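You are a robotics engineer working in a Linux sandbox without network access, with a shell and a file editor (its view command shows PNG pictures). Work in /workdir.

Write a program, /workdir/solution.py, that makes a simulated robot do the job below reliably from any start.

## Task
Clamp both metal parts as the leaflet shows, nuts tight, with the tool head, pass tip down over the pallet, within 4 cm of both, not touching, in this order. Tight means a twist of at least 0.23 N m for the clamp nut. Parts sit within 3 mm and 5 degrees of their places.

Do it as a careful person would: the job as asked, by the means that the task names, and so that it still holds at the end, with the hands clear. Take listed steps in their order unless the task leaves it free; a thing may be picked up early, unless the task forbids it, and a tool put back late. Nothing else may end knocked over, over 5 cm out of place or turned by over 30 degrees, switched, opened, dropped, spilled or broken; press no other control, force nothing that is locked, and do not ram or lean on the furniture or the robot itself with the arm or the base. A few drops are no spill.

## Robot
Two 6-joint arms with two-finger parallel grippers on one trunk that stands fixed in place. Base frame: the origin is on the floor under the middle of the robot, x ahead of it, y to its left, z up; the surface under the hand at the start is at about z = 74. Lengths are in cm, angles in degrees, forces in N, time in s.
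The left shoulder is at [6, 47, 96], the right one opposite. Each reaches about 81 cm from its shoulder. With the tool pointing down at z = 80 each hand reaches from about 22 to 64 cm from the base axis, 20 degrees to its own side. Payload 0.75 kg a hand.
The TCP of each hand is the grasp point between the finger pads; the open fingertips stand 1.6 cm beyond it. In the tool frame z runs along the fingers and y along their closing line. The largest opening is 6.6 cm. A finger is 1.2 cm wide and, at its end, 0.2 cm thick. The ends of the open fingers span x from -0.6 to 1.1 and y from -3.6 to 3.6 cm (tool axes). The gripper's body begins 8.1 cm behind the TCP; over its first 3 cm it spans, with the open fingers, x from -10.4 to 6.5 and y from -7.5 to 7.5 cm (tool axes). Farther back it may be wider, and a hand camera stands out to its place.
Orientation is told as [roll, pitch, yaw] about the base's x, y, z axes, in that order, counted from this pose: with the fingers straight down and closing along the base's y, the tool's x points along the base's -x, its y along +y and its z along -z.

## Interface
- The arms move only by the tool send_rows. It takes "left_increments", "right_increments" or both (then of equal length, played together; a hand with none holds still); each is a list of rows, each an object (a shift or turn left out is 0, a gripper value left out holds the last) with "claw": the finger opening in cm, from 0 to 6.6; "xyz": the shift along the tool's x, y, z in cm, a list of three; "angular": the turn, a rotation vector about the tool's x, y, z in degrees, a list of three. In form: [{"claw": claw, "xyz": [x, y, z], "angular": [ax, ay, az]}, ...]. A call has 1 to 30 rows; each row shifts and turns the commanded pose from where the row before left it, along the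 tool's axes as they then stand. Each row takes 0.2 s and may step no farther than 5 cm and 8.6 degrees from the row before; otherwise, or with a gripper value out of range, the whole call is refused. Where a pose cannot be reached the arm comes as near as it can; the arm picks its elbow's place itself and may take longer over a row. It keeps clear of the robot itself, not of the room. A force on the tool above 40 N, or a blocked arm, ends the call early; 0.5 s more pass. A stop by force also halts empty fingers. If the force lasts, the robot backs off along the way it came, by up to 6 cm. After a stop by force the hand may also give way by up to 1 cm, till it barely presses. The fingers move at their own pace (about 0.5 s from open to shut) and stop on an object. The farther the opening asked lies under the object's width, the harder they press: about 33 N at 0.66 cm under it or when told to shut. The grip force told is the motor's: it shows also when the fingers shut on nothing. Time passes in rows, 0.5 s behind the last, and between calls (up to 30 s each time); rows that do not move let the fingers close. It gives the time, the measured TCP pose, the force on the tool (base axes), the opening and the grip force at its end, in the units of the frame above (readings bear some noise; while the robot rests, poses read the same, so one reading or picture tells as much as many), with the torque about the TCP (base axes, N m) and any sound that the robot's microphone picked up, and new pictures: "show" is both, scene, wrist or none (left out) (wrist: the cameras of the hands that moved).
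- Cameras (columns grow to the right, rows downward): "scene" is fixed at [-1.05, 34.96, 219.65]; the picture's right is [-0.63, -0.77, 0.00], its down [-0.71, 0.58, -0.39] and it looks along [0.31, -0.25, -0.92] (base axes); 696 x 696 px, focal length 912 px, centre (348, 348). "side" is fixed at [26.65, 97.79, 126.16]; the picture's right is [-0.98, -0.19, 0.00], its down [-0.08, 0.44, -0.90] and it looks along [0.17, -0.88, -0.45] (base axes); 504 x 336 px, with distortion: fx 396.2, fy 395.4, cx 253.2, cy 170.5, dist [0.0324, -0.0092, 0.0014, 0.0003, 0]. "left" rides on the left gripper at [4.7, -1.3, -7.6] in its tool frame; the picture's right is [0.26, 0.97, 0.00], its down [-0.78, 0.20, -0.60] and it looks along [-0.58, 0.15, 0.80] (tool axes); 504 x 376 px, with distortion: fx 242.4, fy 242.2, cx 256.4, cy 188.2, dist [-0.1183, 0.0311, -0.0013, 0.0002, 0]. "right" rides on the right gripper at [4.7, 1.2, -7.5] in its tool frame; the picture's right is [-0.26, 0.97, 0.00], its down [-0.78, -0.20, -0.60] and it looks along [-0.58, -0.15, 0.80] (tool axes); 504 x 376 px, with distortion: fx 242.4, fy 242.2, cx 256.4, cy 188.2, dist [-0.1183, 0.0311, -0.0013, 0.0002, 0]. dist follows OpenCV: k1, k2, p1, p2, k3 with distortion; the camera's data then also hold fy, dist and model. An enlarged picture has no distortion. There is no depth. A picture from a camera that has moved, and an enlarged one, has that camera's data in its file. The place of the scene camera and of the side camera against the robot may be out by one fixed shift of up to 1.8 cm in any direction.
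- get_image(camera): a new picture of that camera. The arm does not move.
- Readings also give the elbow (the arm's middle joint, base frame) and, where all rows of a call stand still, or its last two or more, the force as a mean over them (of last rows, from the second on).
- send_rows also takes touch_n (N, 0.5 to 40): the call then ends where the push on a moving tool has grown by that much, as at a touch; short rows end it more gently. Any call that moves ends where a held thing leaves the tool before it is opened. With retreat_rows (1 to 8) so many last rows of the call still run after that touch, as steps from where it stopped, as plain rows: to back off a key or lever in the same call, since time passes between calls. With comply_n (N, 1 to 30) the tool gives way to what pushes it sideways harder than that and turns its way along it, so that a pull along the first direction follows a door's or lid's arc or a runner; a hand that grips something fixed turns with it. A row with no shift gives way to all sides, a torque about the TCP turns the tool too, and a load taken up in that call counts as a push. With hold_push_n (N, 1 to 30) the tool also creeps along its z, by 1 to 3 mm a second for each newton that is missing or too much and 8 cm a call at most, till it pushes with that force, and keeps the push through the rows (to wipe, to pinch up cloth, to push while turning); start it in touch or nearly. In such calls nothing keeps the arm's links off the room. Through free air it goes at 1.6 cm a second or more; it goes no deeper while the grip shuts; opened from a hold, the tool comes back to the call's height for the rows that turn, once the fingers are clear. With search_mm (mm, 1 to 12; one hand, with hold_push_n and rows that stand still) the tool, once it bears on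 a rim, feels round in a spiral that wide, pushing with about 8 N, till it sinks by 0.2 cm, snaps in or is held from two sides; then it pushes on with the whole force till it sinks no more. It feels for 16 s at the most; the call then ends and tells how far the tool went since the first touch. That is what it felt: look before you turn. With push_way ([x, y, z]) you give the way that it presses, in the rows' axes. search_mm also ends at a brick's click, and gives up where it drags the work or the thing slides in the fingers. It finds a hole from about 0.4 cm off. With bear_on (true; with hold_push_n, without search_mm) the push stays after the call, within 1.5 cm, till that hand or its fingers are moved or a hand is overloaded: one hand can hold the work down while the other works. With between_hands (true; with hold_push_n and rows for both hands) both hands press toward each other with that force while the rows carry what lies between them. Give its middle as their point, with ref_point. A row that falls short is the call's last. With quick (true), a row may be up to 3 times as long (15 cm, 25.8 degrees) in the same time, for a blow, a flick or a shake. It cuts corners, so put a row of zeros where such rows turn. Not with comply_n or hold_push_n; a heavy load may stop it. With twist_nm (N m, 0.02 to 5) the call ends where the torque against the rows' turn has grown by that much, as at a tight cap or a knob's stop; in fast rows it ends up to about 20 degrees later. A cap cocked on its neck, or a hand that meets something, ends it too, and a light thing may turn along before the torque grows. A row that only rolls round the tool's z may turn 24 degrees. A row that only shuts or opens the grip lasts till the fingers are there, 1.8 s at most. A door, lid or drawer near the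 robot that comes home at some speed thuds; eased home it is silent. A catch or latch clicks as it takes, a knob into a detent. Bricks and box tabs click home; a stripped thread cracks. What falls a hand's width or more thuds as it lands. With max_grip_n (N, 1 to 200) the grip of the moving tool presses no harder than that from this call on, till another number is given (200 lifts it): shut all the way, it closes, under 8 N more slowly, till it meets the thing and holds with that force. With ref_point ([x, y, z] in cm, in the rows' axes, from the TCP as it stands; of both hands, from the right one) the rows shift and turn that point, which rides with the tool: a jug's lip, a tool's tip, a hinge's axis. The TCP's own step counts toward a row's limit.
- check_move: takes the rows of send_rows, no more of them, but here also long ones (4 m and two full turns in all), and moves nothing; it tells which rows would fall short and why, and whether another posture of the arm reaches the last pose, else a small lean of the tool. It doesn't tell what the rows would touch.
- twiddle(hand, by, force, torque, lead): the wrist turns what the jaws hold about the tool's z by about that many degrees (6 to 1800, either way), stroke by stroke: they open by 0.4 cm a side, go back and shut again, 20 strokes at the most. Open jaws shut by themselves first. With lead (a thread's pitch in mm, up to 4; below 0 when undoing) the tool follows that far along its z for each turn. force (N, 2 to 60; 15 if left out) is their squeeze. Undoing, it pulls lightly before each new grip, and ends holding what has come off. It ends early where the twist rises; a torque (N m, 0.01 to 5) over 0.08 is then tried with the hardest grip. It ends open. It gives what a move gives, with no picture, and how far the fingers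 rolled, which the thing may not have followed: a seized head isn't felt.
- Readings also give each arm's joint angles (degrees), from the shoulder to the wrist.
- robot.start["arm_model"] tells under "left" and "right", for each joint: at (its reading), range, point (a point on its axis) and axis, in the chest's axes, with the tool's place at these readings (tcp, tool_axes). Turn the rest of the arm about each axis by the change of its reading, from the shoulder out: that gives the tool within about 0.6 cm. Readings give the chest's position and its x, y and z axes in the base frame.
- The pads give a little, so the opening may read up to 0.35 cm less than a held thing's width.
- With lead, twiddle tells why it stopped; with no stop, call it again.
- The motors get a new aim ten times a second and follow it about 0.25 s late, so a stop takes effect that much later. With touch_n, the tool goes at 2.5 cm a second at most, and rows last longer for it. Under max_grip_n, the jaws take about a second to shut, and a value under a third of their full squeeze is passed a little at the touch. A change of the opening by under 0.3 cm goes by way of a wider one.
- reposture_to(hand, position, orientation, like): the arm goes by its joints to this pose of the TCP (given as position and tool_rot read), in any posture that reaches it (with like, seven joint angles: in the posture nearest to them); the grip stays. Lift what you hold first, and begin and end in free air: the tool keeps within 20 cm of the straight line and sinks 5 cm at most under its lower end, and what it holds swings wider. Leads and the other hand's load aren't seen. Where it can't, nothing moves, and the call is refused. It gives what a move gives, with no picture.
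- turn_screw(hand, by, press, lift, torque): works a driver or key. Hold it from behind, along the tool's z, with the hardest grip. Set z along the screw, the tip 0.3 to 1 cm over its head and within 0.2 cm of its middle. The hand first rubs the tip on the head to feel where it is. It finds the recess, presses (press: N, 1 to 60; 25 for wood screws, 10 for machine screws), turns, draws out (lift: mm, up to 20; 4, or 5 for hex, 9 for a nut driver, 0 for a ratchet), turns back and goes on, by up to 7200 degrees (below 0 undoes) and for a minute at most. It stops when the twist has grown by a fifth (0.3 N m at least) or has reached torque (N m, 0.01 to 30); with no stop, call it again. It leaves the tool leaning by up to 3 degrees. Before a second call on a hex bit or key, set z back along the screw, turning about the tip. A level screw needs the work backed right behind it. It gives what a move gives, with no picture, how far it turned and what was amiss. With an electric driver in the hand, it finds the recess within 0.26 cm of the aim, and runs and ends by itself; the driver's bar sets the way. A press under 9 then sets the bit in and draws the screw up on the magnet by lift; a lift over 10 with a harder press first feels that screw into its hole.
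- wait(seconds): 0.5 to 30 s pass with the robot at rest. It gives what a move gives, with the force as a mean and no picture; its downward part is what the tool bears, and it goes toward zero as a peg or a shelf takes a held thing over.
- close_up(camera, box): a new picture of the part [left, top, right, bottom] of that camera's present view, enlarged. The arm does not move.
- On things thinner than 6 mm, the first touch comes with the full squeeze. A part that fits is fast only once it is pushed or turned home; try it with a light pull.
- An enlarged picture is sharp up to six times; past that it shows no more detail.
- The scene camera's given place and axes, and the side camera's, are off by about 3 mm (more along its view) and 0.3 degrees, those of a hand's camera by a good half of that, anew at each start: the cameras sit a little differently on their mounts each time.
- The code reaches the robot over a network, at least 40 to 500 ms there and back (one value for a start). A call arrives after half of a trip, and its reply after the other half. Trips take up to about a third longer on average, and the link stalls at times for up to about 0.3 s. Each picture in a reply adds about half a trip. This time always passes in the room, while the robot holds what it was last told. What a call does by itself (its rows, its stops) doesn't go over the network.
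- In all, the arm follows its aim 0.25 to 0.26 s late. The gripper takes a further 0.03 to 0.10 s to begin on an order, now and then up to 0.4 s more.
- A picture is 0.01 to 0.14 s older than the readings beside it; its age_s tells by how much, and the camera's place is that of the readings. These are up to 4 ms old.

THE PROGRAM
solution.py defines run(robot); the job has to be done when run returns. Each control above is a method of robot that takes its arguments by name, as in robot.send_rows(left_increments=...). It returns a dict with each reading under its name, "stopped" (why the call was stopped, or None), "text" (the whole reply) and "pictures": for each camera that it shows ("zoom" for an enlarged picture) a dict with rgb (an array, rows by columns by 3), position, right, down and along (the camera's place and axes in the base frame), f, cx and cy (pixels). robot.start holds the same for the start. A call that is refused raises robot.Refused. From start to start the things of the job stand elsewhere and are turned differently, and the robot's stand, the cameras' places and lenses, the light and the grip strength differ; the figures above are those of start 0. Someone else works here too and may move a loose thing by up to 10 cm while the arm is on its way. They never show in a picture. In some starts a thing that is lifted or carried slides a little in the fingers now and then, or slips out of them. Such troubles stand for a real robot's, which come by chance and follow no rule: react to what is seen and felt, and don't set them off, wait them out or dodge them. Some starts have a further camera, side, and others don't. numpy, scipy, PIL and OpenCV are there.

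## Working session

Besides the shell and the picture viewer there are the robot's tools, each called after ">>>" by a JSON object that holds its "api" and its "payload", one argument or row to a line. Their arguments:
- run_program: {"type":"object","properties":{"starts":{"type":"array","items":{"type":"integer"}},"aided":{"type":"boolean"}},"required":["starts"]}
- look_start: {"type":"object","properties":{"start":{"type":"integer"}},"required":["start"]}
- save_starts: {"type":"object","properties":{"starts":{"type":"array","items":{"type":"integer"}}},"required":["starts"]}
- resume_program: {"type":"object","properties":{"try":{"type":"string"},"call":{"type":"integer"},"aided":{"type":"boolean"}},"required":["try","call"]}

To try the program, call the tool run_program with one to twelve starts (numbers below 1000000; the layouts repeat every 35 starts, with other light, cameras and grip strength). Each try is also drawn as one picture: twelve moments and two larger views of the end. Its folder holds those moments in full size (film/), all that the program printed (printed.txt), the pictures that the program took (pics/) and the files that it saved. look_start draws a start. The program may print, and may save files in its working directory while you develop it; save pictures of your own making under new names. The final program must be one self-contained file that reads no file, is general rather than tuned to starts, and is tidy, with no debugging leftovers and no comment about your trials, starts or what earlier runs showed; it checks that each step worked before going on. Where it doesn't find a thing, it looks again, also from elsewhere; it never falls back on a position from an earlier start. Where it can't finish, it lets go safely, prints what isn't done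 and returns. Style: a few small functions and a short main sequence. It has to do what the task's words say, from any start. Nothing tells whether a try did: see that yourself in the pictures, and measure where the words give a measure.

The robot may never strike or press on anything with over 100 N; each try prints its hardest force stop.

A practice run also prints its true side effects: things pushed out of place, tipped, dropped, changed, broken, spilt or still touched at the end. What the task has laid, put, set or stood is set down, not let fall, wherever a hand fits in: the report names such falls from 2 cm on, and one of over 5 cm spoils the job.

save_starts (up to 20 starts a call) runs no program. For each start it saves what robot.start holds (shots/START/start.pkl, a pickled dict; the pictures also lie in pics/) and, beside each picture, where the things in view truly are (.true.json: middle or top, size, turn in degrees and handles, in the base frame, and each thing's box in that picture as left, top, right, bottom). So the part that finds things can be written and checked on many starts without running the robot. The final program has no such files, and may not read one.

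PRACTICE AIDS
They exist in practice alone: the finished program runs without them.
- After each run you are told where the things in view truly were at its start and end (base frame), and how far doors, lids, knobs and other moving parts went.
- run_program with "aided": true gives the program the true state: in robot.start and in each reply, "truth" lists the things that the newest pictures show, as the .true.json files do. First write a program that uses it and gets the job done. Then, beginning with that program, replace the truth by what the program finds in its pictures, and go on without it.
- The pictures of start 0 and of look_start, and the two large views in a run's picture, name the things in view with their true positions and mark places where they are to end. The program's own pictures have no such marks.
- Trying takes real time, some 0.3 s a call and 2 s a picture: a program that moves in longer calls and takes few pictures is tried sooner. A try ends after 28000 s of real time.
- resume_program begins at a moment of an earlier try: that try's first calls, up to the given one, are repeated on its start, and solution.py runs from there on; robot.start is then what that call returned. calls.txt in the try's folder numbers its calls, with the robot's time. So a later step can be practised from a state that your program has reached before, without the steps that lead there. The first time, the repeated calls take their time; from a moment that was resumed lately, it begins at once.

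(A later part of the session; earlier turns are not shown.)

```bash
cd /workdir; cat src/e_arm.py src/f_bench.py
```

```text
# ---------------------------------------------------------------- arms

UPPER_ARM, FOREARM, WRIST, CRANK = 30.59, 30.0, 19.97, 11.3
LIMITS = np.array([[-170, 170], [-100, 69.2], [34, 165], [-120, 120], [10, 122], [-171, 171]])
MOUNTS = {'left': pose((4.712, -1.251, -7.471)) @ turn(-31.168, -23.956, 72.464),
          'right': pose((4.727, 1.252, -7.599)) @ turn(-25.667, -33.353, 100.806)}
OPEN, TRUNK, SPAN = 6.6, 18.0, 59.4


def tool_at(shoulder, joints):
    """The tool's pose. The joints: waist, shoulder, elbow, forearm roll, wrist pitch, twist."""
    waist, lift, bend, roll, pitch, twist = np.moveaxis(joints, -1, 0)
    elbow = pose(shoulder) @ turn(z=waist) @ turn(y=lift + CRANK - 90) @ shift(x=UPPER_ARM) @ turn(y=bend - CRANK)
    return elbow @ shift(x=FOREARM) @ turn(x=roll) @ turn(y=pitch) @ shift(x=WRIST) @ turn(x=twist) @ turn(y=90)


def posture(shoulder, tool):
    """The joints' angles, axes and places for a pose of the tool; beyond its reach the elbow is straight."""
    x, y, z = (axis(tool, k) for k in range(3))
    wrist = spot(tool) - WRIST * z
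    arm = wrist - shoulder
    span = length(arm)
    slope = np.arcsin(arm[..., 2] / span)
    upper, fore = (np.arccos(np.clip((a * a + span * span - b * b) / (2 * a * span), -1, 1))
                   for a, b in ((UPPER_ARM, FOREARM), (FOREARM, UPPER_ARM)))
    out = unit(arm * (1, 1, 0))
    side = np.cross(UP, out)
    forearm = out * np.cos(fore - slope)[..., None] - UP * np.sin(fore - slope)[..., None]
    joints = stack(heading(arm), 90 - CRANK - np.degrees(slope + upper), np.degrees(upper + fore) + CRANK,
                   np.degrees(np.arctan2(dot(z, side), -dot(z, np.cross(forearm, side)))), angle(z, forearm),
                   np.degrees(np.arctan2(dot(forearm, y), -dot(forearm, x))))
    axes = stack(UP, side, side, forearm, unit(np.cross(forearm, z)), z)
    return joints, axes, stack(shoulder, shoulder, wrist - FOREARM * forearm, wrist, wrist, wrist)


def effort(joints, weight):
    """The shoulder's load, with this weight in the hand, as a share of what its motor surely lifts."""
    elbow = UPPER_ARM * np.sin(np.radians(joints[..., 1] + CRANK))
    wrist = elbow + FOREARM * np.sin(np.radians(joints[..., 1] + joints[..., 2]))
    tool = tool_at(0 * UP, joints * (0, 1, 1, 1, 1, 1))[..., 0, 3]
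    return (0.32 * elbow + 0.33 * wrist + (0.2 + 0.042 * weight) * tool) / 44.5


def steering(shoulder, read, motion, point, weights, limits):
    """The change of the joints, within limits, that comes nearest to a small motion, with weights on how far the
    point is then off. The shoulder only goes down."""
    _, axes, pivots = posture(shoulder, read)
    slopes = np.vstack([np.radians(np.cross(axes, point[:, None] - pivots, axis=0)), axes])
    wanted, weights = np.r_[apply(motion, point) - point, turn_of(motion)], np.r_[weights, 1, 1, 1]
    bounds = np.multiply(limits, (-1, 0, -1, -1, -1, -1)) - 1e-6, limits
    return lsq_linear(weights[:, None] * slopes, weights * wanted, bounds, method='bvls').x


def read_pose(reply, side):
    rotation = Rotation.from_euler('xyz', reply[side + '_tool_rot'], degrees=True).as_matrix()
    return pose(reply[side + '_position'], rotation @ np.diag([-1.0, 1.0, -1.0]))


class Misreading:
    """How the hand truly lies against its reading. A Kalman filter learns it from views of the pallet.

    Its state: turns about the joints' axes at the tool, offsets of the joints, of the base and of the tool,
    and a rest that holds only near the pose of the last view.
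    """
    SPREAD = np.array([1, 1.5, 1.5, 3.5, 1.5, 1.5] + [0.3] * 6 + [2, 2, 0.4, 0.4, 0.4, 3]
                      + [0.15] * 3 + [0.3] * 3 + [0.15] * 3 + [0.4] * 3)
    MIDDLE = np.array([45.0, 0.0, 80.0])

    def __init__(self, shoulder):
        self.shoulder, self.last = shoulder, np.eye(4)
        self.state, self.doubt = np.zeros(30), np.diag(self.SPREAD ** 2)

    def nearness(self, read):
        return np.exp(-distance(read, self.last) / 25 - turn_between(read, self.last) / 90)

    def slopes(self, read, nearness):
        _, axes, points = posture(self.shoulder, read)
        swing = np.radians(np.cross(axes, spot(read)[..., None] - points, axis=-2))
        own, none = read[..., :3, :3], 0 * read[..., :3, :3]
        same = none + np.eye(3)
        lever = np.radians(np.cross(same, (spot(read) - self.MIDDLE)[..., None], axis=-2))
        near = same * np.asarray(nearness)[..., None, None]
        return np.block([[0 * axes, swing, same, lever, own, none, near, none],
                         [axes, axes, none, same, none, own, none, near]])

    def true(self, read):
        return about(spot(read), self.slopes(read, self.nearness(read)) @ self.state) @ read

    def reading(self, true, rounds=3):
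        read = true
        for _ in range(rounds):
            read = read @ inverse(self.true(read)) @ true
        return read

    def spread(self, read):
        """How unsure the true pose is: three shifts and three turns."""
        nearness = self.nearness(read)
        slopes = self.slopes(read, nearness)
        return np.sqrt(np.diag(slopes @ self.doubt @ slopes.T) + (1 - nearness ** 2) * self.SPREAD[24:] ** 2)

    def drop_base_offset(self):
        """Forget the base's offset along the table, and tell how all that was seen moves with that."""
        offset = self.state[12:18] * (1, 1, 0, 0, 0, 1)
        self.state[12:18] -= offset
        return inverse(about(self.MIDDLE, offset))

    def learn(self, read, true, information, pivot):
        """Take in that the hand truly lay there; the information is about its motion round the pivot."""
        keep = np.r_[np.ones(24), np.full(6, self.nearness(read))]
        self.state, self.last = self.state * keep, read
        self.doubt = self.doubt * np.outer(keep, keep) + np.diag((1 - keep ** 2) * self.SPREAD ** 2)
        believed = self.true(read)
        miss = np.r_[spot(true) - spot(believed), turn_of(true @ inverse(believed))]
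        carry = np.eye(6)
        carry[:3, 3:] = np.radians(np.cross(np.eye(3), pivot - spot(believed))).T
        noise = np.linalg.inv(carry.T @ information @ carry + 1e-3 * np.eye(6)) + np.diag([0.02] * 3 + [0.06] * 3) ** 2
        slopes = self.slopes(read, 1.0)
        gain = self.doubt @ slopes.T @ np.linalg.inv(slopes @ self.doubt @ slopes.T + noise)
        self.state, self.doubt = self.state + gain @ miss, self.doubt - gain @ slopes @ self.doubt


class Arm:
    """One arm with its gripper and camera. aim and read are poses as the robot tells them, tool is the true one, and
    weight is that of the thing in the hand."""

    def __init__(self, robot, side):
        self.robot, self.side = robot, side
        self.sign = 1 if side == 'left' else -1
        self.shoulder = np.array([6.0, 47.0 * self.sign, 96.0])
        self.misreading, self.mount = Misreading(self.shoulder), MOUNTS[side]
        self.lens = robot.start['pictures'][side]
        self.weight = 0.0
        self.take(robot.start)
        self.aim, self.slack = self.read, np.zeros(6)
        self.told_mount = inverse(self.read) @ camera_of(self.lens)

    def take(self, reply):
        self.reply, self.read = reply, read_pose(reply, self.side)
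        self.width, self.squeeze = reply[self.side + '_grip_width'], reply[self.side + '_finger_force']
        if self.width < 1 or self.squeeze < 10:
            self.weight = 0.0

    @property
    def tool(self):
        return self.misreading.true(self.read)

    def joints(self, read):
        return posture(self.shoulder, read)[0]

    def lag(self, joints, slack):
        """How far the joints trail their aims; slack runs from -1 to 1 with the way they last moved."""
        load = length((spot(tool_at(self.shoulder, joints)) - self.shoulder)[..., :2])[..., None] / 20 - 1.55
        bias = np.array([0, 0, 0.1, 0, -0.1, 0]) + load * np.array([0, -0.55, 0, 0, 0, 0])
        band = np.array([0.17, 0.8, 0.35, 0.08, 0.15, 0.08]) + load * np.array([0, 0.3, 0, 0, 0, 0])
        return bias + slack * band + self.weight * (slack * (0, 0.06, 0, 0, 0, 0) - np.array([0, 0.14, 0.06, 0, 0.03, 0]))

    def send(self, rows, aim, **options):
        """Send rows that end at this aim. Tells why the arm did not get there, if it did not."""
        self.take(self.robot.send_rows(**{self.side + '_increments': rows}, **options))
        stopped = self.reply['stopped'] or ('out of reach' if 'out of reach' in self.reply['text'] else None)
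        note('STOP', self.side, stopped[:110], spot(self.read)) if stopped else None
        self.aim, self.slack = (self.read, np.zeros(6)) if stopped else (aim, self.slack)
        return stopped

    def play(self, aims, claw=None):
        """Send the arm through these aims, with the fingers set anew at the outset if an opening is given."""
        steps = []
        for before, after in zip([self.aim, *aims], aims):
            count = int(max(distance(before, after) / 4.8, turn_between(before, after) / 8.3)) + 1
            steps.extend(blend(before, after, np.arange(1, count + 1) / count))
        for first in range(0, len(steps), 30):
            batch = np.array(steps[first:first + 30])
            moves = inverse(np.array([self.aim, *batch[:-1]])) @ batch
            rows = [{'xyz': spot(move).tolist(), 'angular': turn_of(move).tolist()} for move in moves]
            if claw is not None:
                rows[0]['claw'] = float(np.clip(claw, 0, OPEN))
            stopped = self.send(rows, batch[-1])
            if stopped:
                return stopped
        return None

    def stretched(self, joints):
        """Whether the friction of shoulder and elbow, where they turn opposite ways, would read as a collision."""
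        return joints[2] < 54 + 6 * self.weight

    def stairs(self, joints):
        """The joints' path, on which a stretched arm turns shoulder and elbow by turns, first the one that lifts."""
        for before, after in zip(joints, joints[1:]):
            change = (after - before)[1:3]
            if change.prod() >= 0 or not self.stretched(np.minimum(before, after)):
                yield after
                continue
            steps = np.linspace(before, after, int(np.min(np.abs(change) / (2.2, 4.4))) + 2)
            for start, end in zip(steps, steps[1:]):
                corner = (start + end) / 2
                lift = np.abs(end - start)[1:3] / 2
                yield corner - (0, *lift, 0, -lift.sum() * np.cos(np.radians(corner[3])), 0)
                yield end

    def spared(self, path):
        """The joints along a path of readings, with elbow and wrist standing in for a shoulder too laden to lift."""
        joints = self.joints(np.array([self.read, *path]))
        for before, after, goal in zip(joints, joints[1:], path):
            if after[1] < before[1] and effort(before, self.weight) > 1:
                start = tool_at(self.shoulder, before)
                after[:] = before + steering(self.shoulder, start, goal @ inverse(start), spot(start), (6, 6, 10),
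                                             (6, 0, 8, 8, 10, 10))
        return joints

    def follow(self, path, claw=None):
        """Move through free air along a path of readings, leading each joint by its friction."""
        joints = self.spared(path)
        joints[1:, 2] = np.maximum(joints[1:, 2], LIMITS[2, 0] - 6)
        marks, before, aims = joints[0], joints[0], []
        for now in self.stairs(joints):
            moved = np.abs(now - marks) > 0.07
            slack, marks = np.where(moved, np.sign(now - marks), self.slack), np.where(moved, now, marks)
            if slack[1] * slack[2] < 0 and self.stretched(now):
                busy, idle = (1, 2) if abs(now - before)[1] > abs(now - before)[2] else (2, 1)
                self.slack[idle] = slack[idle] = 0.3 * slack[busy]
                aims += [before + self.lag(before, self.slack)] * 2
            self.slack, before = slack, now
            aims.append(now + self.lag(now, slack))
        stopped = self.play(tool_at(self.shoulder, np.array(aims + aims[-1:])), claw)
        if not stopped:
            self.aim = self.aim_to_stay()
        return stopped

    def aim_to_stay(self):
        """The aim that goes with the present reading while nothing touches the hand."""
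        joints = self.joints(self.read)
        return tool_at(self.shoulder, joints + self.lag(joints, self.slack))

    def push(self):
        """How far the hand is held up over its aim; each cm makes about 5 N."""
        return self.aim_to_stay()[2, 3] - self.aim[2, 3]

    def twisting(self):
        """The torque, in N m, that the hand puts on what it turns clockwise."""
        return -dot(self.reply[self.side + '_wrist_torque'], axis(self.read, 2))

    def relax(self):
        self.slack = np.zeros(6)
        self.play([self.aim_to_stay()] * 2)

    def nudge(self, goal, point):
        """Move towards a pose close by, so that above all this point, which rides with the tool, gets there.

        The wrist does it, with the shoulder for the way down, as a joint that turns back first has to take up its
        play. The elbow is kept taut against a push from below.
        """
        joints = self.joints(self.read)
        limits = (0, 2, 0, 2, 2, 4) if joints[4] > 30 else (2, 2, 0, 4, 2, 6)
        change = steering(self.shoulder, self.read, goal @ inverse(self.tool), point, (30, 30, 12), limits)
        slack = np.where(np.abs(change) > 0.05, np.sign(change), self.slack)
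        slack[1:3] = 1
        change += self.lag(joints, slack) - self.lag(joints, self.slack)
        self.slack = slack
        return self.play([tool_at(self.shoulder, self.joints(self.aim) + change)] * 2)

    def grip(self, width):
        self.play([self.aim] * 3, width)

    def roll(self, twist, step=23.5, claw=None, **options):
        """Turn the last joint to this angle, once the fingers have got to their opening if one is given."""
        degrees = twist - self.joints(self.aim)[5]
        count = int(abs(degrees) / step) + 1
        rows = [{'claw': claw}] * (claw is not None) + [{'angular': [0, 0, degrees / count]}] * count
        return self.send(rows + [{'xyz': [0, 0, 0]}] * 2, self.aim @ turn(z=degrees), **options)

    def swing(self, start, end, step=3.5):
        """Readings on the way that the joints take from one pose to another, the height changing evenly."""
        joints = self.joints(np.array([start, end]))
        shares = np.linspace(0, 1, 41)
        poses = tool_at(self.shoulder, joints[0] + np.outer(shares, joints[1] - joints[0]))
        pace = max(distance(poses[:-1], poses[1:]).max() / step, turn_between(poses[:-1], poses[1:]).max() / 7.5)
        count = int(40 * pace) + 1
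        shares = np.arange(1, count + 1) / count
        poses = tool_at(self.shoulder, joints[0] + np.outer(shares, joints[1] - joints[0]))
        poses[:, 2, 3] = start[2, 3] + shares * (end[2, 3] - start[2, 3])
        return poses

    def look(self, points=None, blockers=()):
        """A picture that these points fill, or the whole view."""
        size = np.array(self.lens['rgb'].shape[1::-1], float)
        low, high = np.zeros(2), size
        if points is not None:
            local = apply(inverse(self.tool @ self.mount), points)
            flat = local[:, :2] / np.maximum(local[:, 2:], 1)
            flat *= 1 + self.lens['dist'][0] * np.minimum(dot(flat, flat), 1)[:, None]
            pixels = np.clip(flat * self.lens['f'] + (self.lens['cx'], self.lens['cy']), 0, size)
            half = size / 2 * np.clip(np.max(np.ptp(pixels, axis=0) / size), 0.2, 1)
            low = np.clip((pixels.min(0) + pixels.max(0)) / 2 - half, 0, size - 2 * half)
            high = low + 2 * half
        picture = self.robot.close_up(camera=self.side, box=[int(c) for c in (*low, *high)])['pictures']['zoom']
        self.read = camera_of(picture) @ inverse(self.told_mount)
        return View(picture, self.tool @ self.mount, [(hand_shape(self.width), self.tool, 0.1), *blockers])


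# ---------------------------------------------------------------- the bench and moving over it

GRID = stack(np.arange(15, 100, 0.5)[:, None], np.arange(-80, 80, 0.5)[None], TABLE + BOARD / 2)


def on_grid(chart, points):
    """The values that a chart of GRID has at these points."""
    cells = np.clip(np.rint(2 * (points - GRID[0, 0])[..., :2]), 0, np.array(chart.shape) - 1).astype(int)
    return chart[cells[..., 0], cells[..., 1]]


class Relief:
    """The height of what stands on the table: finely for the fingers, and with more room for the rest."""
    CORNER, STEP, CELLS = np.array([10.0, -85.0]), 0.25, np.array([380, 680])

    def __init__(self, placed):
        self.height = np.full(self.CELLS, TABLE, np.float32)
        for shape, place in placed:
            for corners, planes in zip(shape.corners, shape.solids):
                self.add(apply(place, corners), planes @ inverse(place))
        self.fine, self.wide = (cv2.dilate(self.height, cv2.getStructuringElement(cv2.MORPH_ELLIPSE, (n, n)))
                                for n in (3, 11))
        self.sure = cv2.erode(self.height, np.ones((5, 5)))

    def add(self, corners, planes):
        low, high = self.cell(corners.min(0)), self.cell(corners.max(0)) + 1
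        xs, ys = (self.CORNER[k] + self.STEP * np.arange(low[k], high[k]) for k in (0, 1))
        rest = stack(xs[:, None], ys[None], 1) @ planes[:, [0, 1, 3]].T - 0.08
        ups = planes[:, 2]
        top = np.min(-rest[..., ups > 0.05] / ups[ups > 0.05], -1, initial=corners[:, 2].max())
        inside = (rest + top[..., None] * ups < 0.01).all(-1)
        patch = self.height[low[0]:high[0], low[1]:high[1]]
        patch[inside] = np.maximum(patch, top)[inside]

    def cell(self, points):
        return np.clip(np.rint((points[..., :2] - self.CORNER) / self.STEP).astype(int), 0, self.CELLS - 1)

    def level(self, point):
        """The height of the table or the board under a point."""
        return min(self.height[tuple(self.cell(point))], TABLE + BOARD)

    def over(self, points, layer):
        cells = self.cell(points)
        return points[..., 2] - layer[cells[..., 0], cells[..., 1]]

    def settling(self, points):
        """How far these points have to rise so that they neither float nor lie in the ground."""
        ground = np.minimum([self.sure, self.wide], TABLE + DECK)
        return np.clip(0, *(-self.over(points, layer).min() for layer in ground))

    def clearance(self, tools, width):
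        """How far the hand stands over what is under it."""
        return np.minimum(self.over(apply(tools, finger_points(width)), self.fine).min(-1),
                          self.over(apply(tools, body_points(width)), self.wide).min(-1) - 0.7)


def round_section(width, back, count):
    corners = finger_section(width, back)
    return np.linspace(corners, np.roll(corners, 1, axis=1), count, endpoint=False).reshape(-1, 3)


def finger_points(width):
    return np.vstack([round_section(width, back, 2 + (back > 2)) for back in (0, 0.5, 1.1, 1.8, 2.6, 3.5)])


def body_points(width):
    blocks = [(np.linspace(-2, 3.5, 3), np.linspace(-7.5, 7.5, 8), (-8.1,)), ((5, 6.5), (-3, -1, 1, 3), (-7.2, -10)),
              (np.linspace(-11, -4, 4), np.linspace(-4, 4, 5), (-10.2,)), ((-11, 4), (-4, 0, 4), (-14.2, -19))]
    return np.vstack([round_section(width, back, 2) for back in (5, 7)]
                     + [list(itertools.product(*block)) for block in blocks])


class Bench:
    """All that is known: the arms, the pallet's pose, the fixtures as shapes with poses, and the things.

    floor is the fixtures' relief; table and bare chart the table's top and where that was seen bare; misses
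    are the tool's poses in which a grasp failed, and fallen the kinds of which one got out of a hand.
    """

    def __init__(self, arms):
        self.arms, self.pallet, self.floor = arms, None, None
        self.fixtures, self.things, self.misses, self.fallen = [], [], [], set()
        self.table, self.bare = np.zeros(GRID.shape[:2], np.uint8), np.zeros(GRID.shape[:2], bool)

    def loose(self, kind=None):
        return [thing for thing in self.things if kind in (None, thing.kind) and thing.place is not None and not thing.fitted]

    def placed(self, *without):
        return self.fixtures + [(thing.kind.shape, thing.place) for thing in self.things
                                if thing not in without and thing.place is not None]

    def blockers(self, margin, *without):
        return [(shape, place, margin) for shape, place in self.placed(*without) if shape is not PLATE]

    def relief(self, *without):
        return Relief(self.placed(*without))

    def move_pallet(self, place):
        """Take in that the pallet, with all that is fitted to it, stands about there."""
        place = pose((*spot(place)[:2], TABLE)) @ turn(z=heading(axis(place, 0)))
        for thing in self.things:
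            if thing.fitted:
                thing.place = place @ inverse(self.pallet) @ thing.place
        self.fixtures = [(PALLET, place)] + self.fixtures[1:]
        self.pallet, self.floor = place, Relief(self.fixtures)


def frame(centre, radius):
    """Points that frame a ball in a picture."""
    return centre + radius * np.vstack([np.eye(3), -np.eye(3)])


def stance(arm, point, lean=0.0, twist=0.0):
    """The tool at a point, pointing down but for its lean away from the shoulder."""
    point = np.asarray(point, float)
    return pose(point) @ turn(z=heading(point - arm.shoulder)) @ turn(y=180 - lean) @ turn(z=twist)


def strain(arm, tools, weight=0.0):
    """How awkward these poses are for the arm: nothing in the middle of its ranges, infinite out of them."""
    reads = arm.misreading.reading(tools, 1)
    joints = arm.joints(reads)
    room = np.minimum(joints - LIMITS[:, 0], LIMITS[:, 1] - joints) / (10, 12, 10, 40, 22, 40)
    spare = SPAN - 0.4 * weight - length(apply(reads, (0, 0, -WRIST)) - arm.shoulder)
    rear = apply(tools, [(0, 0, -WRIST), (-10, 0, -12), (6, 0, -9), (0, -7, -9), (0, 7, -9)])[..., 0].min(-1)
    room = np.concatenate([room, stack(spare / 4.5, (rear - TRUNK) / 3)], -1)
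    cramp = np.maximum(1 - room, 0)
    burden = 40 * np.maximum(effort(joints, weight) - 0.98, 0)
    return np.where(room.min(-1) > 0, np.sum(cramp ** 2 + 7 * cramp ** 6, -1) + burden, np.inf)


def line(start, end, step):
    count = int(max(distance(start, end) / step, turn_between(start, end) / (2.2 * step))) + 1
    return blend(start, end, np.arange(1, count + 1) / count)


def raised(tool, height):
    return shift(z=max(0.0, height - tool[2, 3])) @ tool


def way_to(arm, goal, relief, points):
    """Readings on the way up, across and down to a goal, just high enough for these points of the tool to pass."""
    start, end = arm.read, arm.misreading.reading(goal)
    lowest = TABLE + 6.5 * (length((spot(end) - spot(start))[:2]) > 6)
    for height in np.arange(min(start[2, 3], end[2, 3]), 118, 1.0):
        first, last = raised(start, height), raised(end, height)
        probe = arm.misreading.true(arm.swing(first, last, 1.5))
        swept = apply(probe, points)
        if relief.over(swept, relief.wide).min() > 1.2 and swept[..., 2].min() > lowest:
            up = [*line(start, first, 3), first] if distance(start, first) > 0.1 else []
            down = [last, *line(last, end, 2.5)] if distance(last, end) > 0.1 else []
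            return up, [*arm.swing(first, last), *down]
    raise Failed('there is no free way for the hand')


def draw_in(arm, relief, points):
    """Raise the hand with the elbow and fold it in with the wrist till the shoulder can lift its load, and lift it."""
    now, shares = arm.joints(arm.read), np.arange(1, 17) / 16
    changes = np.array(list(itertools.product([0], [0], range(-35, -4, 5), range(-80, 81, 20), range(0, 101, 10),
                                              range(-120, 121, 40))))
    changes = changes[((now + changes > LIMITS[:, 0]) & (now + changes < LIMITS[:, 1]))[:, 2:].all(1)]
    ends = now + changes
    tilts = angle(axis(inverse(tool_at(arm.shoulder, ends)), 2), axis(inverse(arm.read), 2))
    costs = 100 * np.maximum(effort(ends, arm.weight) - 0.97, 0) + length(changes) / 100 + tilts / 60
    costs += np.maximum(48 - ends[:, 2], 0) / 10
    least = np.minimum(relief.over(apply(arm.tool, points), relief.wide).min() - 0.3 + 8 * shares, 1.5)
    for change in changes[np.argsort(costs)[:800]]:
        path = now + change * np.minimum(np.outer(shares, (1, 1, 2, 1, 1, 1)), 1)
        probe = arm.misreading.true(tool_at(arm.shoulder, path))
        if (relief.over(apply(probe, points), relief.wide).min(-1) > least).all():
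            lifts = np.linspace((0, -3, 0, 0, 0, 0), (0, -12, 0, 0, 0, 0), 4)
            lifts = np.vstack([lifts, lifts[-1] + np.linspace((0, -3, 5, 0, 0, 0), (0, -12, 20, 0, 0, 0), 4)])
            note('DRAW IN', now, change, effort(now, arm.weight), effort(now + change, arm.weight))
            arm.follow(tool_at(arm.shoulder, np.vstack([path, path[-1] + lifts])))
            return
    raise Failed(f'the {arm.side} arm does not lift its load')


def travel(arm, goal, relief, load=np.zeros((0, 3)), claw=None):
    """Go to the goal over all that stands on the way, with a load's points in the hand or the fingers set anew."""
    width = arm.width
    points = np.vstack([finger_points(max(width, claw or 0)), body_points(max(width, claw or 0)), load])
    for _ in range(3):
        up, onward = way_to(arm, goal, relief, points)
        if (arm.spared(up + onward)[1:] - arm.joints(np.array(up + onward)))[:, 1].max() > 5:
            draw_in(arm, relief, points)
            up, onward = way_to(arm, goal, relief, points)
        if up and claw is not None and abs(claw - arm.width) > 0.2:
            stopped = arm.follow(up) or arm.follow(onward, claw)
        else:
            stopped = arm.follow(up + onward, claw)
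        if len(load) and abs(arm.width - width) > 0.45:
            raise Failed('the load slipped out')
        if not stopped:
            return
        easier = stance(arm, arm.shoulder + 45 * unit((spot(arm.read) - arm.shoulder) * (2, 1, 0)))
        arm.follow(line(arm.read, pose(3 * UP + 2 * unit(spot(easier) - spot(arm.read))) @ arm.read, 1.0))
    raise Failed(f'the {arm.side} arm is stopped on its way')


def glide(arm, goal, step=0.6, claw=None):
    """Go straight to a goal close by."""
    if arm.follow(line(arm.read, arm.misreading.reading(goal), step), claw):
        rise(arm, 2.5)
        raise Failed(f'the {arm.side} hand is stopped')


def rise(arm, way, claw=None):
    """Draw the hand off upwards."""
    goal = backed_off(arm.read, way)
    for _ in range(3):
        if not arm.follow(line(arm.read, goal, 1.0), claw):
            return


def backed_off(tool, way):
    """The tool moved up by this way, square to the line that the fingers close on."""
    across = axis(tool, 1)
    return pose(way * unit(UP - across * across[2])) @ tool


def settle(arm, goal, point):
    """Come down to a goal in small steps, or till the hand touches. Tells how far a point of the tool is then off."""
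    glide(arm, backed_off(goal, 0.7))
    for gap in (0.25, 0, 0):
        arm.nudge(backed_off(goal, gap), apply(arm.tool, point))
        miss, touches = apply(arm.tool, point) - apply(goal, point), arm.push() > 0.55
        if touches:
            arm.relax()
        if touches or length(miss[:2]) < 0.07 and miss[2] < 0.12:
            break
    note('settled', miss, turn_of(arm.tool @ inverse(goal)), 'TOUCH' if touches else '')
    return length(miss)


def park(bench, arm):
    goal = stance(arm, (28, 52 * arm.sign, 100))
    if distance(arm.tool, goal) > 5:
        travel(arm, goal, bench.relief())


def take_turn(bench, arm):
    """Get the other arm out of this one's way."""
    for other in bench.arms:
        if other is not arm and other.tool[1, 3] * other.sign < 42:
            park(bench, other)


def viewpoint(arm, point, reach, relief, twist=None, lean=None):
    """A pose from which the camera sees the point past the fingers, from this far and as steeply as it can."""
    leans, twists = (grid.ravel() for grid in np.meshgrid(np.arange(-25, 56, 5.0), np.arange(-135, 136, 15.0)))
    ray = arm.mount[:3, :3] @ unit([0, -0.45, 1])
    tools = stance(arm, point, leans, twists) @ pose(-spot(arm.mount) - reach * ray)
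    cost = angle(tools[:, :3, :3] @ ray, -UP) / 20 if lean is None else np.abs(leans - lean) / 10
    cost += np.abs(twists - 15 * arm.sign) / 150 if twist is None else np.abs(twists - twist) / 20
    room = relief.over(apply(tools, np.vstack([finger_points(OPEN), body_points(OPEN)])), relief.wide).min(-1)
    cost += strain(arm, tools) + np.where(room > 2, 0, np.inf)
    return tools[cost.argmin()] if np.isfinite(cost.min()) else None
```

```bash
cd /workdir; cat src/j_survey.py; cat exp/main.py; cat /tmp/show.sh
```

```text
# ---------------------------------------------------------------- finding the boards, the leaflet and the things

WOOD, BLUE = np.array([0.55, 0.04]), np.array([-0.38, -0.015])
SURE, LIKELY = 0.58, 0.25


def colours(view):
    """Masks of the table's wood, of the boards' blue and of the cutter's gold."""
    tones = cv2.GaussianBlur(view.tones, (0, 0), 0.8)
    light, hue = tones[..., 0], tones[..., 1:]
    casts = [(hue - plain)[np.abs(hue[..., 0] - plain[0]) < 0.16] for plain in (WOOD, BLUE)]
    warm, green = np.moveaxis(hue - np.median(np.vstack([*casts, np.zeros((2000, 2))]), 0), -1, 0)
    wood = (np.abs(warm - 0.58) < 0.3) & (np.abs(green - 0.2 * warm + 0.07) < 0.06)
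    blue = (warm < -0.2) & (np.abs(green + 0.01) < 0.04)
    light = light - np.median(np.r_[light[wood | blue], 4.8])
    return wood & (light > -0.95), blue & (light > -0.95), (warm > 0.93) & (green > 0.15) & (light > -0.6)


def chart_ground(views):
    """For each point of GRID: how many views show it as wood, as blue, and at all."""
    counts = np.zeros((3, *GRID.shape[:2]))
    for view in views:
        masks = np.dstack([*colours(view)[:2], np.ones(view.rgb.shape[:2])]).astype(np.float32)
        kinds, seen = view.chart(masks, GRID)
        counts += np.moveaxis(kinds, -1, 0) * (seen & (angle(GRID - view.eye, -UP) < 55))
    return counts


def learn_ground(bench, views):
    """Note where the ground is bare, and how far the table reaches."""
    wood, blue, _ = chart_ground(views)
    bench.bare |= wood + blue > 0.5
    cells = cv2.findNonZero(cv2.erode((wood > 0.5).astype(np.uint8), np.ones((3, 3))) | bench.table)
    if cells is not None:
        cv2.fillConvexPoly(bench.table, cv2.convexHull(cells), 1)


def fit_in_turn(shape, place, views):
    """Fit a fixture on the table to each of the views that show most of it, and take the mean."""
    views = sorted(views, key=lambda view: -len(view.edges(shape, place)[0]))[:4]
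    fits = [fit(shape, place, [view], [0.8, 0.8, 0.3, 0.5, 0.5, 2]) for view in views]
    weights = [found.support * found.count + 0.01 for found in fits]
    x, y, _, yaw = np.average([[*spot(found.place), turn_of(found.place @ inverse(place))[2]] for found in fits], 0, weights)
    support = sum(weights) / max(sum(found.count for found in fits), 1)
    return Fit(shift(x, y, TABLE) @ turn(z=heading(axis(place, 0)) + yaw), support, 0)


def find_boards(views):
    wood, blue, seen = chart_ground(views)
    signs = (blue - wood) / np.maximum(seen, 1) * (GRID[..., 0] < 72)
    fits = []
    for _ in BOARDS:
        slab = find_slabs(signs, GRID, (20, 30), range(0, 180, 3))[0][1]
        signs[(np.abs(apply(inverse(slab), GRID)[..., :2]) < (10, 15)).all(-1)] = -1
        slab = fit_in_turn(BOARDS[0], shift(z=-BOARD / 2) @ slab, views).place
        fits.append([max((fit_in_turn(shape, slab @ turn(z=yaw), views) for yaw in (0, 180)),
                         key=lambda found: found.support) for shape in BOARDS])
    pair = max([fits[0][0], fits[1][1]], [fits[1][0], fits[0][1]], key=lambda pair: pair[0].support + pair[1].support)
    note('boards', *(np.r_[spot(f.place)[:2], heading(axis(f.place, 0)), f.support] for f in pair), np.array([[f.support for f in r] for r in fits]).ravel())
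    return [(part, found.place) for shape, found in zip(BOARDS, pair) if found.support > 0.25 for part in (PLATE, shape)]


def find_leaflet(views):
    wood, blue, seen = chart_ground(views)
    signs = np.where(wood + blue > 0.5, -1, np.minimum(seen, 1)) * (GRID[..., 0] > 50) * (np.abs(GRID[..., 1]) < 45)
    score, slab = find_slabs(signs * (1 - (GRID[..., 0] - 50) / 80), GRID, (19.3, 42), range(-15, 16, 2))[0]
    found = fit_in_turn(LEAFLET, slab @ shift(-9.65, 0, -BOARD / 2), views)
    note('leaflet', score, spot(slab), spot(found.place), heading(axis(found.place, 0)), found.support)
    return [(LEAFLET, found.place)] if score > 0.1 else []


def unexplained(bench, view):
    """1 where something lies on the ground, -1 on the ground, and 0 off the table or behind what is known."""
    wood, blue, _ = colours(view)
    pixels = np.stack(np.meshgrid(*map(np.arange, view.size)), -1)
    on_table = on_grid(bench.table, view.on_level(pixels, TABLE))
    return np.where(wood | blue, -1, on_table.astype(np.float32)) * view.open_pixels(2)


def silhouette(view, shape, place):
    """Weights for a picture of signs: plus on the shape's top, minus round it. Its sides mirror the ground."""
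    mask = view.outline(shape, place)
    whole, top = np.minimum(mask, 1), mask == 2
    size = 2 * round(0.35 * view.f / length(spot(place) - view.eye)) + 1
    rim = cv2.dilate(whole, cv2.getStructuringElement(cv2.MORPH_ELLIPSE, (size, size))) - whole
    return (0.5 * top / max(top.sum(), 1) - 0.5 * rim / max(rim.sum(), 1)).astype(np.float32)


def guesses(bench, view, signs, point):
    """For each way that a part can rest: where its silhouette lies best in the picture. Best first."""
    small = view.scaled(9 * length(point - view.eye) / view.f)
    signs = cv2.resize(signs, tuple(small.size), interpolation=cv2.INTER_AREA)
    found = []
    for kind in PARTS:
        for place in pose(point) @ kind.lies(kind in bench.fallen):
            middle = apply(place, kind.middle)
            weights = silhouette(small.centred(middle, 24 * kind.radius + 14), kind.shape, place)
            _, score, _, pixel = cv2.minMaxLoc(cv2.filter2D(signs, -1, weights, borderType=cv2.BORDER_CONSTANT))
            level = bench.floor.level(small.on_level(pixel, middle[2]))
            found.append((score, kind, pose(small.on_level(pixel, middle[2] + level - point[2]) - middle) @ place))
    return sorted(found, key=lambda guess: -guess[0])


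def likeness(view, signs, kind, found):
    """How sure it is that this fit shows such a thing, from its edges, its silhouette and how much of it shows."""
    weights = silhouette(view, kind.shape, found.place)
    cover = np.sum(weights * signs) / max(np.sum(np.abs(weights * signs)), 0.6)
    return found.support * cover * min(1, view.sees(apply(found.place, kind.points)).mean() / 0.9) ** 2


def identify(bench, view, point):
    """The part that best explains what lies near this point of the ground, or None."""
    signs, things = unexplained(bench, view), []
    for score, kind, place in guesses(bench, view, signs, point):
        alike = sum(thing.kind is kind and abs(thing.place[2, 2] - place[2, 2]) < 0.5 for thing in things)
        if score > 0.25 and alike < (4 if kind.radius > 2.5 else 2) and len(things) < 16:
            found = fit(kind.shape, place, [view], kind.spread(place, 0.4), apply(place, kind.middle), WIDE_REACHES)
            things.append(Thing(kind, found.place, likeness=likeness(view, signs, kind, found)))
    best = max(things, key=lambda thing: thing.likeness, default=None)
    if best is None or best.likeness < LIKELY:
        return None
    ray = best.middle - view.eye
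    best.place = pose(ray / ray[2] * bench.floor.settling(apply(best.place, best.kind.points))) @ best.place
    return best


def find_tool(bench, view):
    """The tool head, known by its golden cutter, or None."""
    count, _, sizes, middles = cv2.connectedComponentsWithStats(colours(view)[2].astype(np.uint8))
    cutter = middles[1 + sizes[1:, 4].argmax()] if count > 1 else view.centre
    point = view.on_level(cutter, TABLE + 2)
    scale = view.f / length(point - view.eye)
    if count < 2 or sizes[1:, 4].max() < 0.2 * scale ** 2 or not on_grid(bench.table, point):
        return None
    starts = []
    for yaw, tilt in itertools.product(range(0, 360, 6), (90, 78)):
        turned = turn(z=yaw) @ turn(y=tilt)
        height = bench.floor.level(point + apply(turned, (0, 0, 7.5))) + 2.3 - apply(turned, (0, 0, 7))[2]
        place = pose(view.on_level(cutter, height)) @ turned @ shift(z=-1.5)
        starts += [(score, moved_in_view(view, place, pixels))
                   for score, pixels in best_shifts(TOOL.shape, place, view, round(0.9 * scale))]
    fits = [fit(TOOL.shape, place, [view], TOOL.spread(place, 0.5), apply(place, TOOL.middle), REACHES)
            for _, place in sorted(starts, key=lambda start: -start[0])[:5]]
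    things = [Thing(TOOL, found.place, likeness=1.5 * found.support * view.sees(apply(found.place, TOOL.points)).mean())
              for found in fits]
    return max(things, key=lambda thing: thing.likeness, default=None)


def blobs(bench, view):
    """Points of the ground with something on them, each with the radius that this takes up."""
    shapes = cv2.morphologyEx((unexplained(bench, view) > 0).astype(np.uint8), cv2.MORPH_OPEN, np.ones((5, 5)))
    found = []
    for contour in cv2.findContours(shapes, cv2.RETR_EXTERNAL, cv2.CHAIN_APPROX_SIMPLE)[0]:
        corners = view.on_level(contour[:, 0], TABLE + 1.5)[:, :2].astype(np.float32)
        (x, y), radius = cv2.minEnclosingCircle(corners)
        point = np.array([x, y, bench.floor.level(np.array([x, y]))])
        if cv2.contourArea(corners) > 0.3 and radius < 14 and angle(point - view.eye, -UP) < 40:
            found.append((point, radius))
    return found


def overlap(one, other):
    """Whether two things lie in each other."""
    return any(a.kind.shape.gap(apply(inverse(a.place) @ b.place, b.kind.core)).min() < 0
               for a, b in ((one, other), (other, one)))


def admit(bench, thing):
    """Put a thing on the list, unless one that was made out better lies there."""
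    rivals = [other for other in bench.things
              if other.place is not None and (overlap(thing, other) or thing.kind is other.kind is TOOL)]
    if all(other.likeness < thing.likeness and not other.fitted for other in rivals):
        bench.things = [other for other in bench.things if other not in rivals] + [thing]


def forget_gone(bench, view):
    """Strike off the things in whose place the view shows bare ground."""
    signs = unexplained(bench, view)
    for thing in bench.loose():
        if view.sees(apply(thing.place, thing.kind.points)).all():
            mask = cv2.dilate(view.outline(thing.kind.shape, thing.place), np.ones((9, 9))) > 0
            if mask.any() and signs[mask].mean() < -0.96:
                note('gone', thing.kind.name, thing.middle)
                bench.things.remove(thing)


def look_closely(bench, arm, centre, radius):
    """Make out the things round a point of the ground."""
    doubtful = [thing for thing in bench.loose() if thing.kind is not TOOL or thing.likeness < SURE]
    view = arm.look(frame(centre + UP, max(radius, 2.5) + 1.5), bench.blockers(0.1, *doubtful))
    for _ in range(3):
        thing = identify(bench, view, centre)
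        note('blob', centre, radius, *((thing.kind.name, thing.middle, thing.likeness) if thing else ()), view=view, items=[(thing.kind.shape, thing.place)] if thing else [])
        if thing is None:
            return
        admit(bench, thing)
        view.blockers.append((thing.kind.shape, thing.place, 0.1))
        if not any(length((other - centre)[:2]) < radius for other, _ in blobs(bench, view)):
            return


def go_and_view(bench, arm, point, reach, twist=None):
    """Bring the open hand's camera over a point. False if it can't get there."""
    goal = viewpoint(arm, point, reach, bench.relief(), twist)
    if goal is not None:
        take_turn(bench, arm)
        travel(arm, goal, bench.relief(), claw=OPEN)
    return goal is not None


def arm_for(bench, point):
    """The arm on a point's side, or the one that is over the middle already."""
    return max(bench.arms, key=lambda arm: point[1] * arm.sign + 8 * (arm.tool[1, 3] * arm.sign < 42))


def scan(bench, arm, point, reach=32, twist=None):
    """Look over the ground round a point, and closely at each thing there that is not known for sure."""
    if not go_and_view(bench, arm, point, reach, twist):
        return
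    past_fingers = apply(arm.tool @ arm.mount, [(-20, -24, 30), (20, -24, 30), (0, 4, 30)])
    view = arm.look(past_fingers, bench.blockers(0.1, *bench.loose()))
    learn_ground(bench, [view])
    forget_gone(bench, view)
    tool = find_tool(bench, view)
    note('survey', point, tool.likeness if tool else '', view=view, items=[(TOOL.shape, tool.place)] if tool else [])
    if tool is not None:
        admit(bench, tool)
        view.blockers += [(TOOL.shape, tool.place, 0.1)] if tool.likeness > SURE else []
    for centre, radius in blobs(bench, view):
        if not any(thing.likeness > SURE and length((thing.middle - centre)[:2]) + radius < thing.kind.radius + 1
                   for thing in bench.loose()):
            look_closely(bench, arm, centre, radius)


def scan_about(bench, point, twist=None):
    scan(bench, arm_for(bench, point), np.array([*point[:2], TABLE]), 28, twist)


def scan_deck(bench, kind, x):
    """Look over a stretch of the pallet's deck for a thing of this kind. Only its edges tell it from the metal."""
    point = apply(bench.pallet, (x, 0, DECK))
    arm = arm_for(bench, point)
    if not go_and_view(bench, arm, point, 24) or not sight_pallet(bench, arm):
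        return
    view, relief = arm.look(frame(point, 8.5), bench.blockers(0.1)), bench.relief()
    points = apply(bench.pallet, np.mgrid[x - 6:x + 6:0.25, -6.5:6.5:0.25, :1].reshape(3, -1).T + DECK * UP)
    moves = pose(points[np.abs(relief.over(points, relief.sure)) < 0.3] - point)
    starts = sorted((best_move(kind.shape, place, view.unblocked(), moves)
                     for place in pose(point) @ kind.lies(kind in bench.fallen)), key=lambda start: -start[0])
    fits = [fit(kind.shape, place, [view], kind.spread(place, 0.3), apply(place, kind.middle)) for _, place in starts[:8]]
    thing = max((Thing(kind, found.place, found.support * view.sees(apply(found.place, kind.points)).mean())
                 for found in fits), key=lambda thing: thing.likeness)
    note('deck', kind.name, thing.likeness, thing.middle, view=view, items=[(kind.shape, thing.place)])
    if thing.likeness > 0.45:
        admit(bench, thing)


def learn_bench(bench):
    """Find the pallet, learn the hands on it, and find the boards and the leaflet."""
    first, views = locate_pallet(bench), []
    for arm in sorted(bench.arms, key=lambda arm: arm is not first):
        learn_hand(bench, arm)
        if arm is first:
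            bench.move_pallet(arm.misreading.drop_base_offset() @ bench.pallet)
        for x, y in ((52, 4), (53, 22), (51, 42), (36, 44), (36, 26)):
            goal = viewpoint(arm, (x, y * arm.sign, TABLE), 38, bench.relief())
            if goal is not None:
                travel(arm, goal, bench.relief())
                views.append(arm.look(None, bench.blockers(0.1)))
                note('overview', x, y, view=views[-1])
    learn_ground(bench, views)
    bench.fixtures += find_boards(views) + find_leaflet(views)
    bench.floor = Relief(bench.fixtures)


def survey(bench, offset=0.0, twist=None):
    """Look over all the ground in reach for loose things."""
    for arm in sorted(bench.arms, key=lambda arm: arm.tool[1, 3] * arm.sign):
        for row, y in enumerate((6, 22, 38, 54)):
            for x in (31, 44, 57, 68)[::(-1) ** row]:
                point = np.array([x + offset / 2, (y + offset) * arm.sign, TABLE])
                if x < 60 or bench.floor.over(point, bench.floor.height) > -3:
                    scan(bench, arm, point, twist=twist and twist * arm.sign)
    for thing in sorted(bench.loose(), key=lambda thing: thing.middle[1] * -arm.sign):
        if thing.likeness < 0.42 and thing in bench.things:
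            scan_about(bench, thing.middle)
def save(bench):
    robot=bench.arms[0].robot
    for a in bench.arms: a.robot=None
    kinds={k:i for i,k in enumerate(STOCK)};shapes=[PALLET,LEAFLET,PLATE,*BOARDS]
    b=copy.copy(bench);b.floor=None;b.fallen=None;b.fixtures=[(shapes.index(s),p) for s,p in bench.fixtures];b.things=[dict(t.__dict__,kind=kinds[t.kind]) for t in bench.things]
    b.arms=[copy.copy(a) for a in bench.arms]
    for a in b.arms: a.lens=dict(a.lens,rgb=np.zeros((376,504,0)));a.reply={k:v for k,v in a.reply.items() if k!='pictures'}
    os.makedirs('state',exist_ok=True);pickle.dump(b,open(f'state/{NOTES["calls"]:04d}.pkl','wb'))
    for a in bench.arms: a.robot=robot
    note('SAVED')
def restore(path,robot):
    b=pickle.load(open(path,'rb'));shapes=[PALLET,LEAFLET,PLATE,*BOARDS]
    b.fixtures=[(shapes[i],p) for i,p in b.fixtures];b.floor=Relief(b.fixtures);b.things=[Thing(**dict(t,kind=list(STOCK)[t['kind']])) for t in b.things]
    for a in b.arms: a.robot=robot;a.weight=0;a.take(robot.start);a.aim=a.read if distance(a.aim,a.read)>2.5 else a.aim
    b.fallen=set()
    return b
@guarded
def run(robot):
    NOTES['keep']=True
    if os.environ.get('RESUME') or RESUME: bench=restore(os.environ.get('RESUME') or RESUME,robot)
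    else:
        bench=Bench([Arm(robot,'left'),Arm(robot,'right')])
        if os.environ.get('QUICK'):
            first=locate_pallet(bench);learn_hand(bench,first);bench.move_pallet(first.misreading.drop_base_offset()@bench.pallet)
            learn_hand(bench,[a for a in bench.arms if a is not first][0]);robot.robot.tell(bench)
        else: take_stock(bench)
    if os.environ.get('UPSET'): bench.fallen|={LONG,SHORT}
    try:
        EXTRA(bench)
        for seat in seats()[sum(t.fitted for t in bench.things):]:
            save(bench);fill(bench,seat)
        save(bench);pass_tool(bench)
    except Failed as e: note('FAILED',e);print('FAILED',e)
    withdraw(bench)
RESUME=None
def EXTRA(bench): pass
#!/bin/bash
# show.sh run from-pattern [n]
awk "/$2/{f=1} f" runs/$1/log.txt | grep "PLAN\|TROUB\|FACE\|down\|deck\|rival\|SEATED\|gripped\|TWIST\|STOP\|UNSEEN\|DRAW\|TIP\|HOME\|NUT \|FAIL\|MISSED\|LOOSE\|MOVED" | grep -v "torque" | sed 's/stopped in row//; s/the commanded pose.*\[/[/' | cut -c1-${W:-135} | head -${3:-40}
```

```bash
cd /workdir; for s in 20 21 22 23 25 29 30 31; do echo == $s; grep "TROUB\|STOP\|UNSEEN\|DRAW\|FAIL\|MISSED\|MOVED" runs/016_start$s/log.txt | grep -v "torque" | sed 's/stopped in row//; s/the commanded pose.*\[/[/' | cut -c1-130 | uniq -f2 -c | head -14; done
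```

```text
== 20
      1 [764 1047s] TROUBLE the hand does not get at a clamp nut
      1 [985 1460s] STOP right out of reach [28.82 -7.65 79.98]
      1 [986 1464s] TROUBLE the right hand is stopped
      1 [989 1473s] STOP right out of reach [ 28.81 -11.73  80.47]
      1 [990 1477s] TROUBLE aside the right hand is stopped
      1 [992 1482s] TROUBLE aside the tool head has slid too far in the hand
      1 [992 1482s] TROUBLE aside the tool head lies badly in the hand
     16 [1095 1628s] TROUBLE no hand gets at the tool head
      1 [1145 1708s] FAILED the tool head could not be brought to its place
== 21
      1 [1019 1459s] DRAW IN [31.56 56.93 49.92 17.30 60.87 86.98] [  0   0  -5   0  60 -80] 1.11 0.98
      1 [1082 1551s] DRAW IN [ 54.77  47.56  56.38  47.35  31.18 122.97] [  0   0  -5   0  80 -40] 1.15 0.97
== 22
      1 [220 336s] MISSED
      1 [221 339s] TROUBLE the dowel pin lies badly in the hand
      3 [223 345s] TROUBLE aside the dowel pin lies badly in the hand
      1 [611 921s] MISSED
      1 [612 924s] TROUBLE the long strap lies badly in the hand
== 23
      1 [975 1445s] DRAW IN [  46.45   50.85   63.72  -36.13   62.92 -111.86] [  0   0 -15  20  50  40] 1.04 0.97
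== 25
      1 [504 680s] TROUBLE the hand does not get at the short strap
      1 [1005 1543s] UNSEEN wide
      2 [1011 1549s] UNSEEN
      1 [1161 1841s] TROUBLE the tool head is not where it was
      1 [1203 1897s] DRAW IN [ 71.50  47.82  70.97 -89.89  71.47 -62.51] [ 0  0 -5 20 30  0] 1.03 0.96
== 29
      1 [339 487s] TROUBLE the heel post is not where it was
      1 [356 517s] STOP left  8 (left hand): the held thing left the tool; [60.74 22.48 86.26]
      1 [356 517s] TROUBLE the load slipped out
      1 [1058 1597s] TROUBLE the hand does not get at a clamp nut
     16 [1358 2113s] TROUBLE no hand gets at the tool head
      1 [1402 2186s] FAILED the tool head could not be brought to its place
== 30
== 31
      4 [446 548s] MISSED
      1 [548 643s] TROUBLE the heel post does not go in
      1 [722 852s] TROUBLE the hand does not get at the long strap
      2 [1211 1659s] TROUBLE the tool head is not where it was
```

```bash
cd /workdir; awk '/^\[4[2-9][0-9] |^\[5[0-5][0-9] /' runs/016_start31/log.txt | cut -c1-170 | head -75
```

```text
[421 526s] held heel post 0.70 0.70 120 [ 0.01  0.01 -0.02] [-0.05  0.19  0.03]  #191
[422 526s] pallet right 0.82 150 [ 0.06  0.02 -0.04] [-0.17 -0.16 -0.13] #192
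[422 526s] lined [0.06 0.15 2.79] [-0.11  0.24 -0.02]
[424 528s] held heel post 0.72 0.72 120 [-0.01 -0.00  0.02] [-0.02 -0.07  0.01]  #193
[425 528s] pallet right 0.85 161 [ 0.01 -0.02  0.04] [-0.01  0.04  0.04] #194
[425 528s] lined [0.17 0.18 1.88] [0.33 0.06 0.23]
[425 528s]   low [0.17 0.18 1.88] -0.01
[426 529s]   low [-0.12 -0.18  1.38] -0.06
[427 530s]   low [-0.03 -0.11  1.41] -0.03
[428 531s]   low [-0.08 -0.01  1.31] -0.14
[429 532s]   low [0.04 0.02 1.37] -0.08
[430 533s]   low [ 0.10 -0.01  1.32] 0.08
[431 534s]   low [0.04 0.07 1.28] 0.03
[432 535s]   low [-0.07  0.04  1.25] 0.03
[433 536s]   low [-0.04  0.05  1.25] 0.23
[434 537s]   low [0.02 0.07 1.25] 0.43
[435 538s]   low [0.03 0.08 1.25] 0.63
[436 539s]   low [0.03 0.09 1.20] 0.77
[437 540s]   low [0.03 0.09 1.20] 0.97
[438 541s]   low [0.02 0.04 1.17] 1.04
[439 542s]   low [-0.03 -0.07  1.13] 1.00
[440 543s]   low [ 0.00 -0.04  1.13] 1.01
[441 544s]   low [0.05 0.08 1.11] 1.00
[442 545s]   low [0.06 0.11 1.08] 1.06
[443 546s]   low [0.02 0.08 1.03] 1.16
[444 547s]   low [-0.07 -0.34  0.79] 1.02
[445 548s]   low [-0.04 -0.24  0.71] 0.95
[446 548s] held heel post 0.81 0.30 120 [-0.20 -0.00 -0.40] [ -0.41 -15.19   0.16] LOOSE #195
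[446 548s] LOWERED heel post [0.10 0.28 1.15] [14.85  0.93  0.14] [-5.1, -5.0, 16.7]
[446 548s] MISSED
[449 552s] held heel post 0.80 0.80 115 [ 0.01  0.00 -0.00] [-0.14  0.24  0.04]  #196
[450 552s] pallet right 0.93 168 [-0.19  0.03 -0.10] [ 0.08 -0.00  0.12] #197
[452 554s] held heel post 0.79 0.79 115 [-0.00  0.00  0.00] [-0.02 -0.08  0.00]  #198
[453 554s] pallet right 0.89 103 [-0.02 -0.00  0.07] [ 0.33 -0.27 -0.00] #199
[453 554s] lined [0.21 0.10 2.90] [-0.13  0.00  0.21]
[455 556s] held heel post 0.79 0.79 115 [-0.00 -0.00  0.00] [ 0.08 -0.03 -0.02]  #200
[456 556s] pallet right 0.83 114 [ 0.02 -0.02 -0.01] [-0.05  0.04 -0.01] #201
[456 556s] lined [0.11 0.09 1.95] [ 0.01 -0.05  0.07]
[456 556s]   low [0.11 0.09 1.95] -0.04
[457 557s]   low [-0.23 -0.04  1.39] -0.16
[458 558s]   low [-0.15 -0.05  1.35] -0.20
[459 559s]   low [0.00 0.00 1.30] -0.25
[460 560s]   low [0.06 0.04 1.28] -0.07
[461 561s]   low [0.06 0.04 1.28] -0.06
[462 562s]   low [0.05 0.03 1.28] -0.05
[463 563s]   low [0.04 0.02 1.28] -0.04
[464 564s]   low [0.04 0.02 1.27] 0.15
[465 565s]   low [0.05 0.02 1.27] 0.35
[466 566s]   low [0.10 0.07 1.28] 0.56
[467 567s]   low [0.08 0.06 1.29] 0.59
[468 568s]   low [0.07 0.04 1.27] 0.59
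[469 569s]   low [-0.23 -0.16  0.87] 0.20
[470 570s]   low [-0.19 -0.13  0.61] 0.15
[471 571s]   low [-0.11 -0.08  0.58] 0.51
[472 572s]   low [-0.06 -0.03  0.58] 0.93
[473 573s]   low [-0.04 -0.04  0.58] 0.96
[474 574s]   low [-0.04 -0.04  0.58] 0.96
[475 575s]   low [-0.03 -0.00  0.59] 0.98
[476 576s]   low [0.03 0.12 0.59] 0.98
[477 577s]   low [0.05 0.11 0.58] 1.01
[478 578s]   low [0.04 0.12 0.58] 1.09
[479 579s]   low [0.02 0.10 0.58] 1.16
[480 580s]   low [0.03 0.10 0.58] 1.19
[481 580s] held heel post 0.79 0.34 106 [ 0.10  0.01 -0.04] [-0.70  8.95  0.31] LOOSE #202
[481 580s] LOWERED heel post [ 0.03 -0.12  0.57] [-8.71  2.51 -0.38] [-14.1, -8.8, 20.8]
[481 580s] MISSED
[484 584s] held heel post 0.74 0.74 129 [ 0.01 -0.00 -0.01] [-0.09  0.24  0.04]  #203
[485 584s] pallet right 0.93 174 [ 0.09 -0.06 -0.02] [-0.12 -0.02  0.05] #204
[487 586s] held heel post 0.75 0.75 129 [-0.01 -0.00  0.01] [-0.00 -0.07  0.00]  #205
[488 586s] pallet right 0.83 143 [ 0.04 -0.03  0.04] [-0.08 -0.03 -0.07] #206
[488 586s] lined [0.12 0.16 2.68] [0.48 0.02 0.25]
[490 588s] held heel post 0.75 0.75 129 [-0.00 -0.00  0.00] [ 0.02 -0.03 -0.01]  #207
[491 588s] pallet right 0.82 146 [ 0.00 -0.02  0.02] [ 0.00  0.06 -0.03] #208
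[491 588s] lined [0.04 0.10 1.91] [-0.03  0.03  0.27]
[491 588s]   low [0.04 0.10 1.91] -0.08
```

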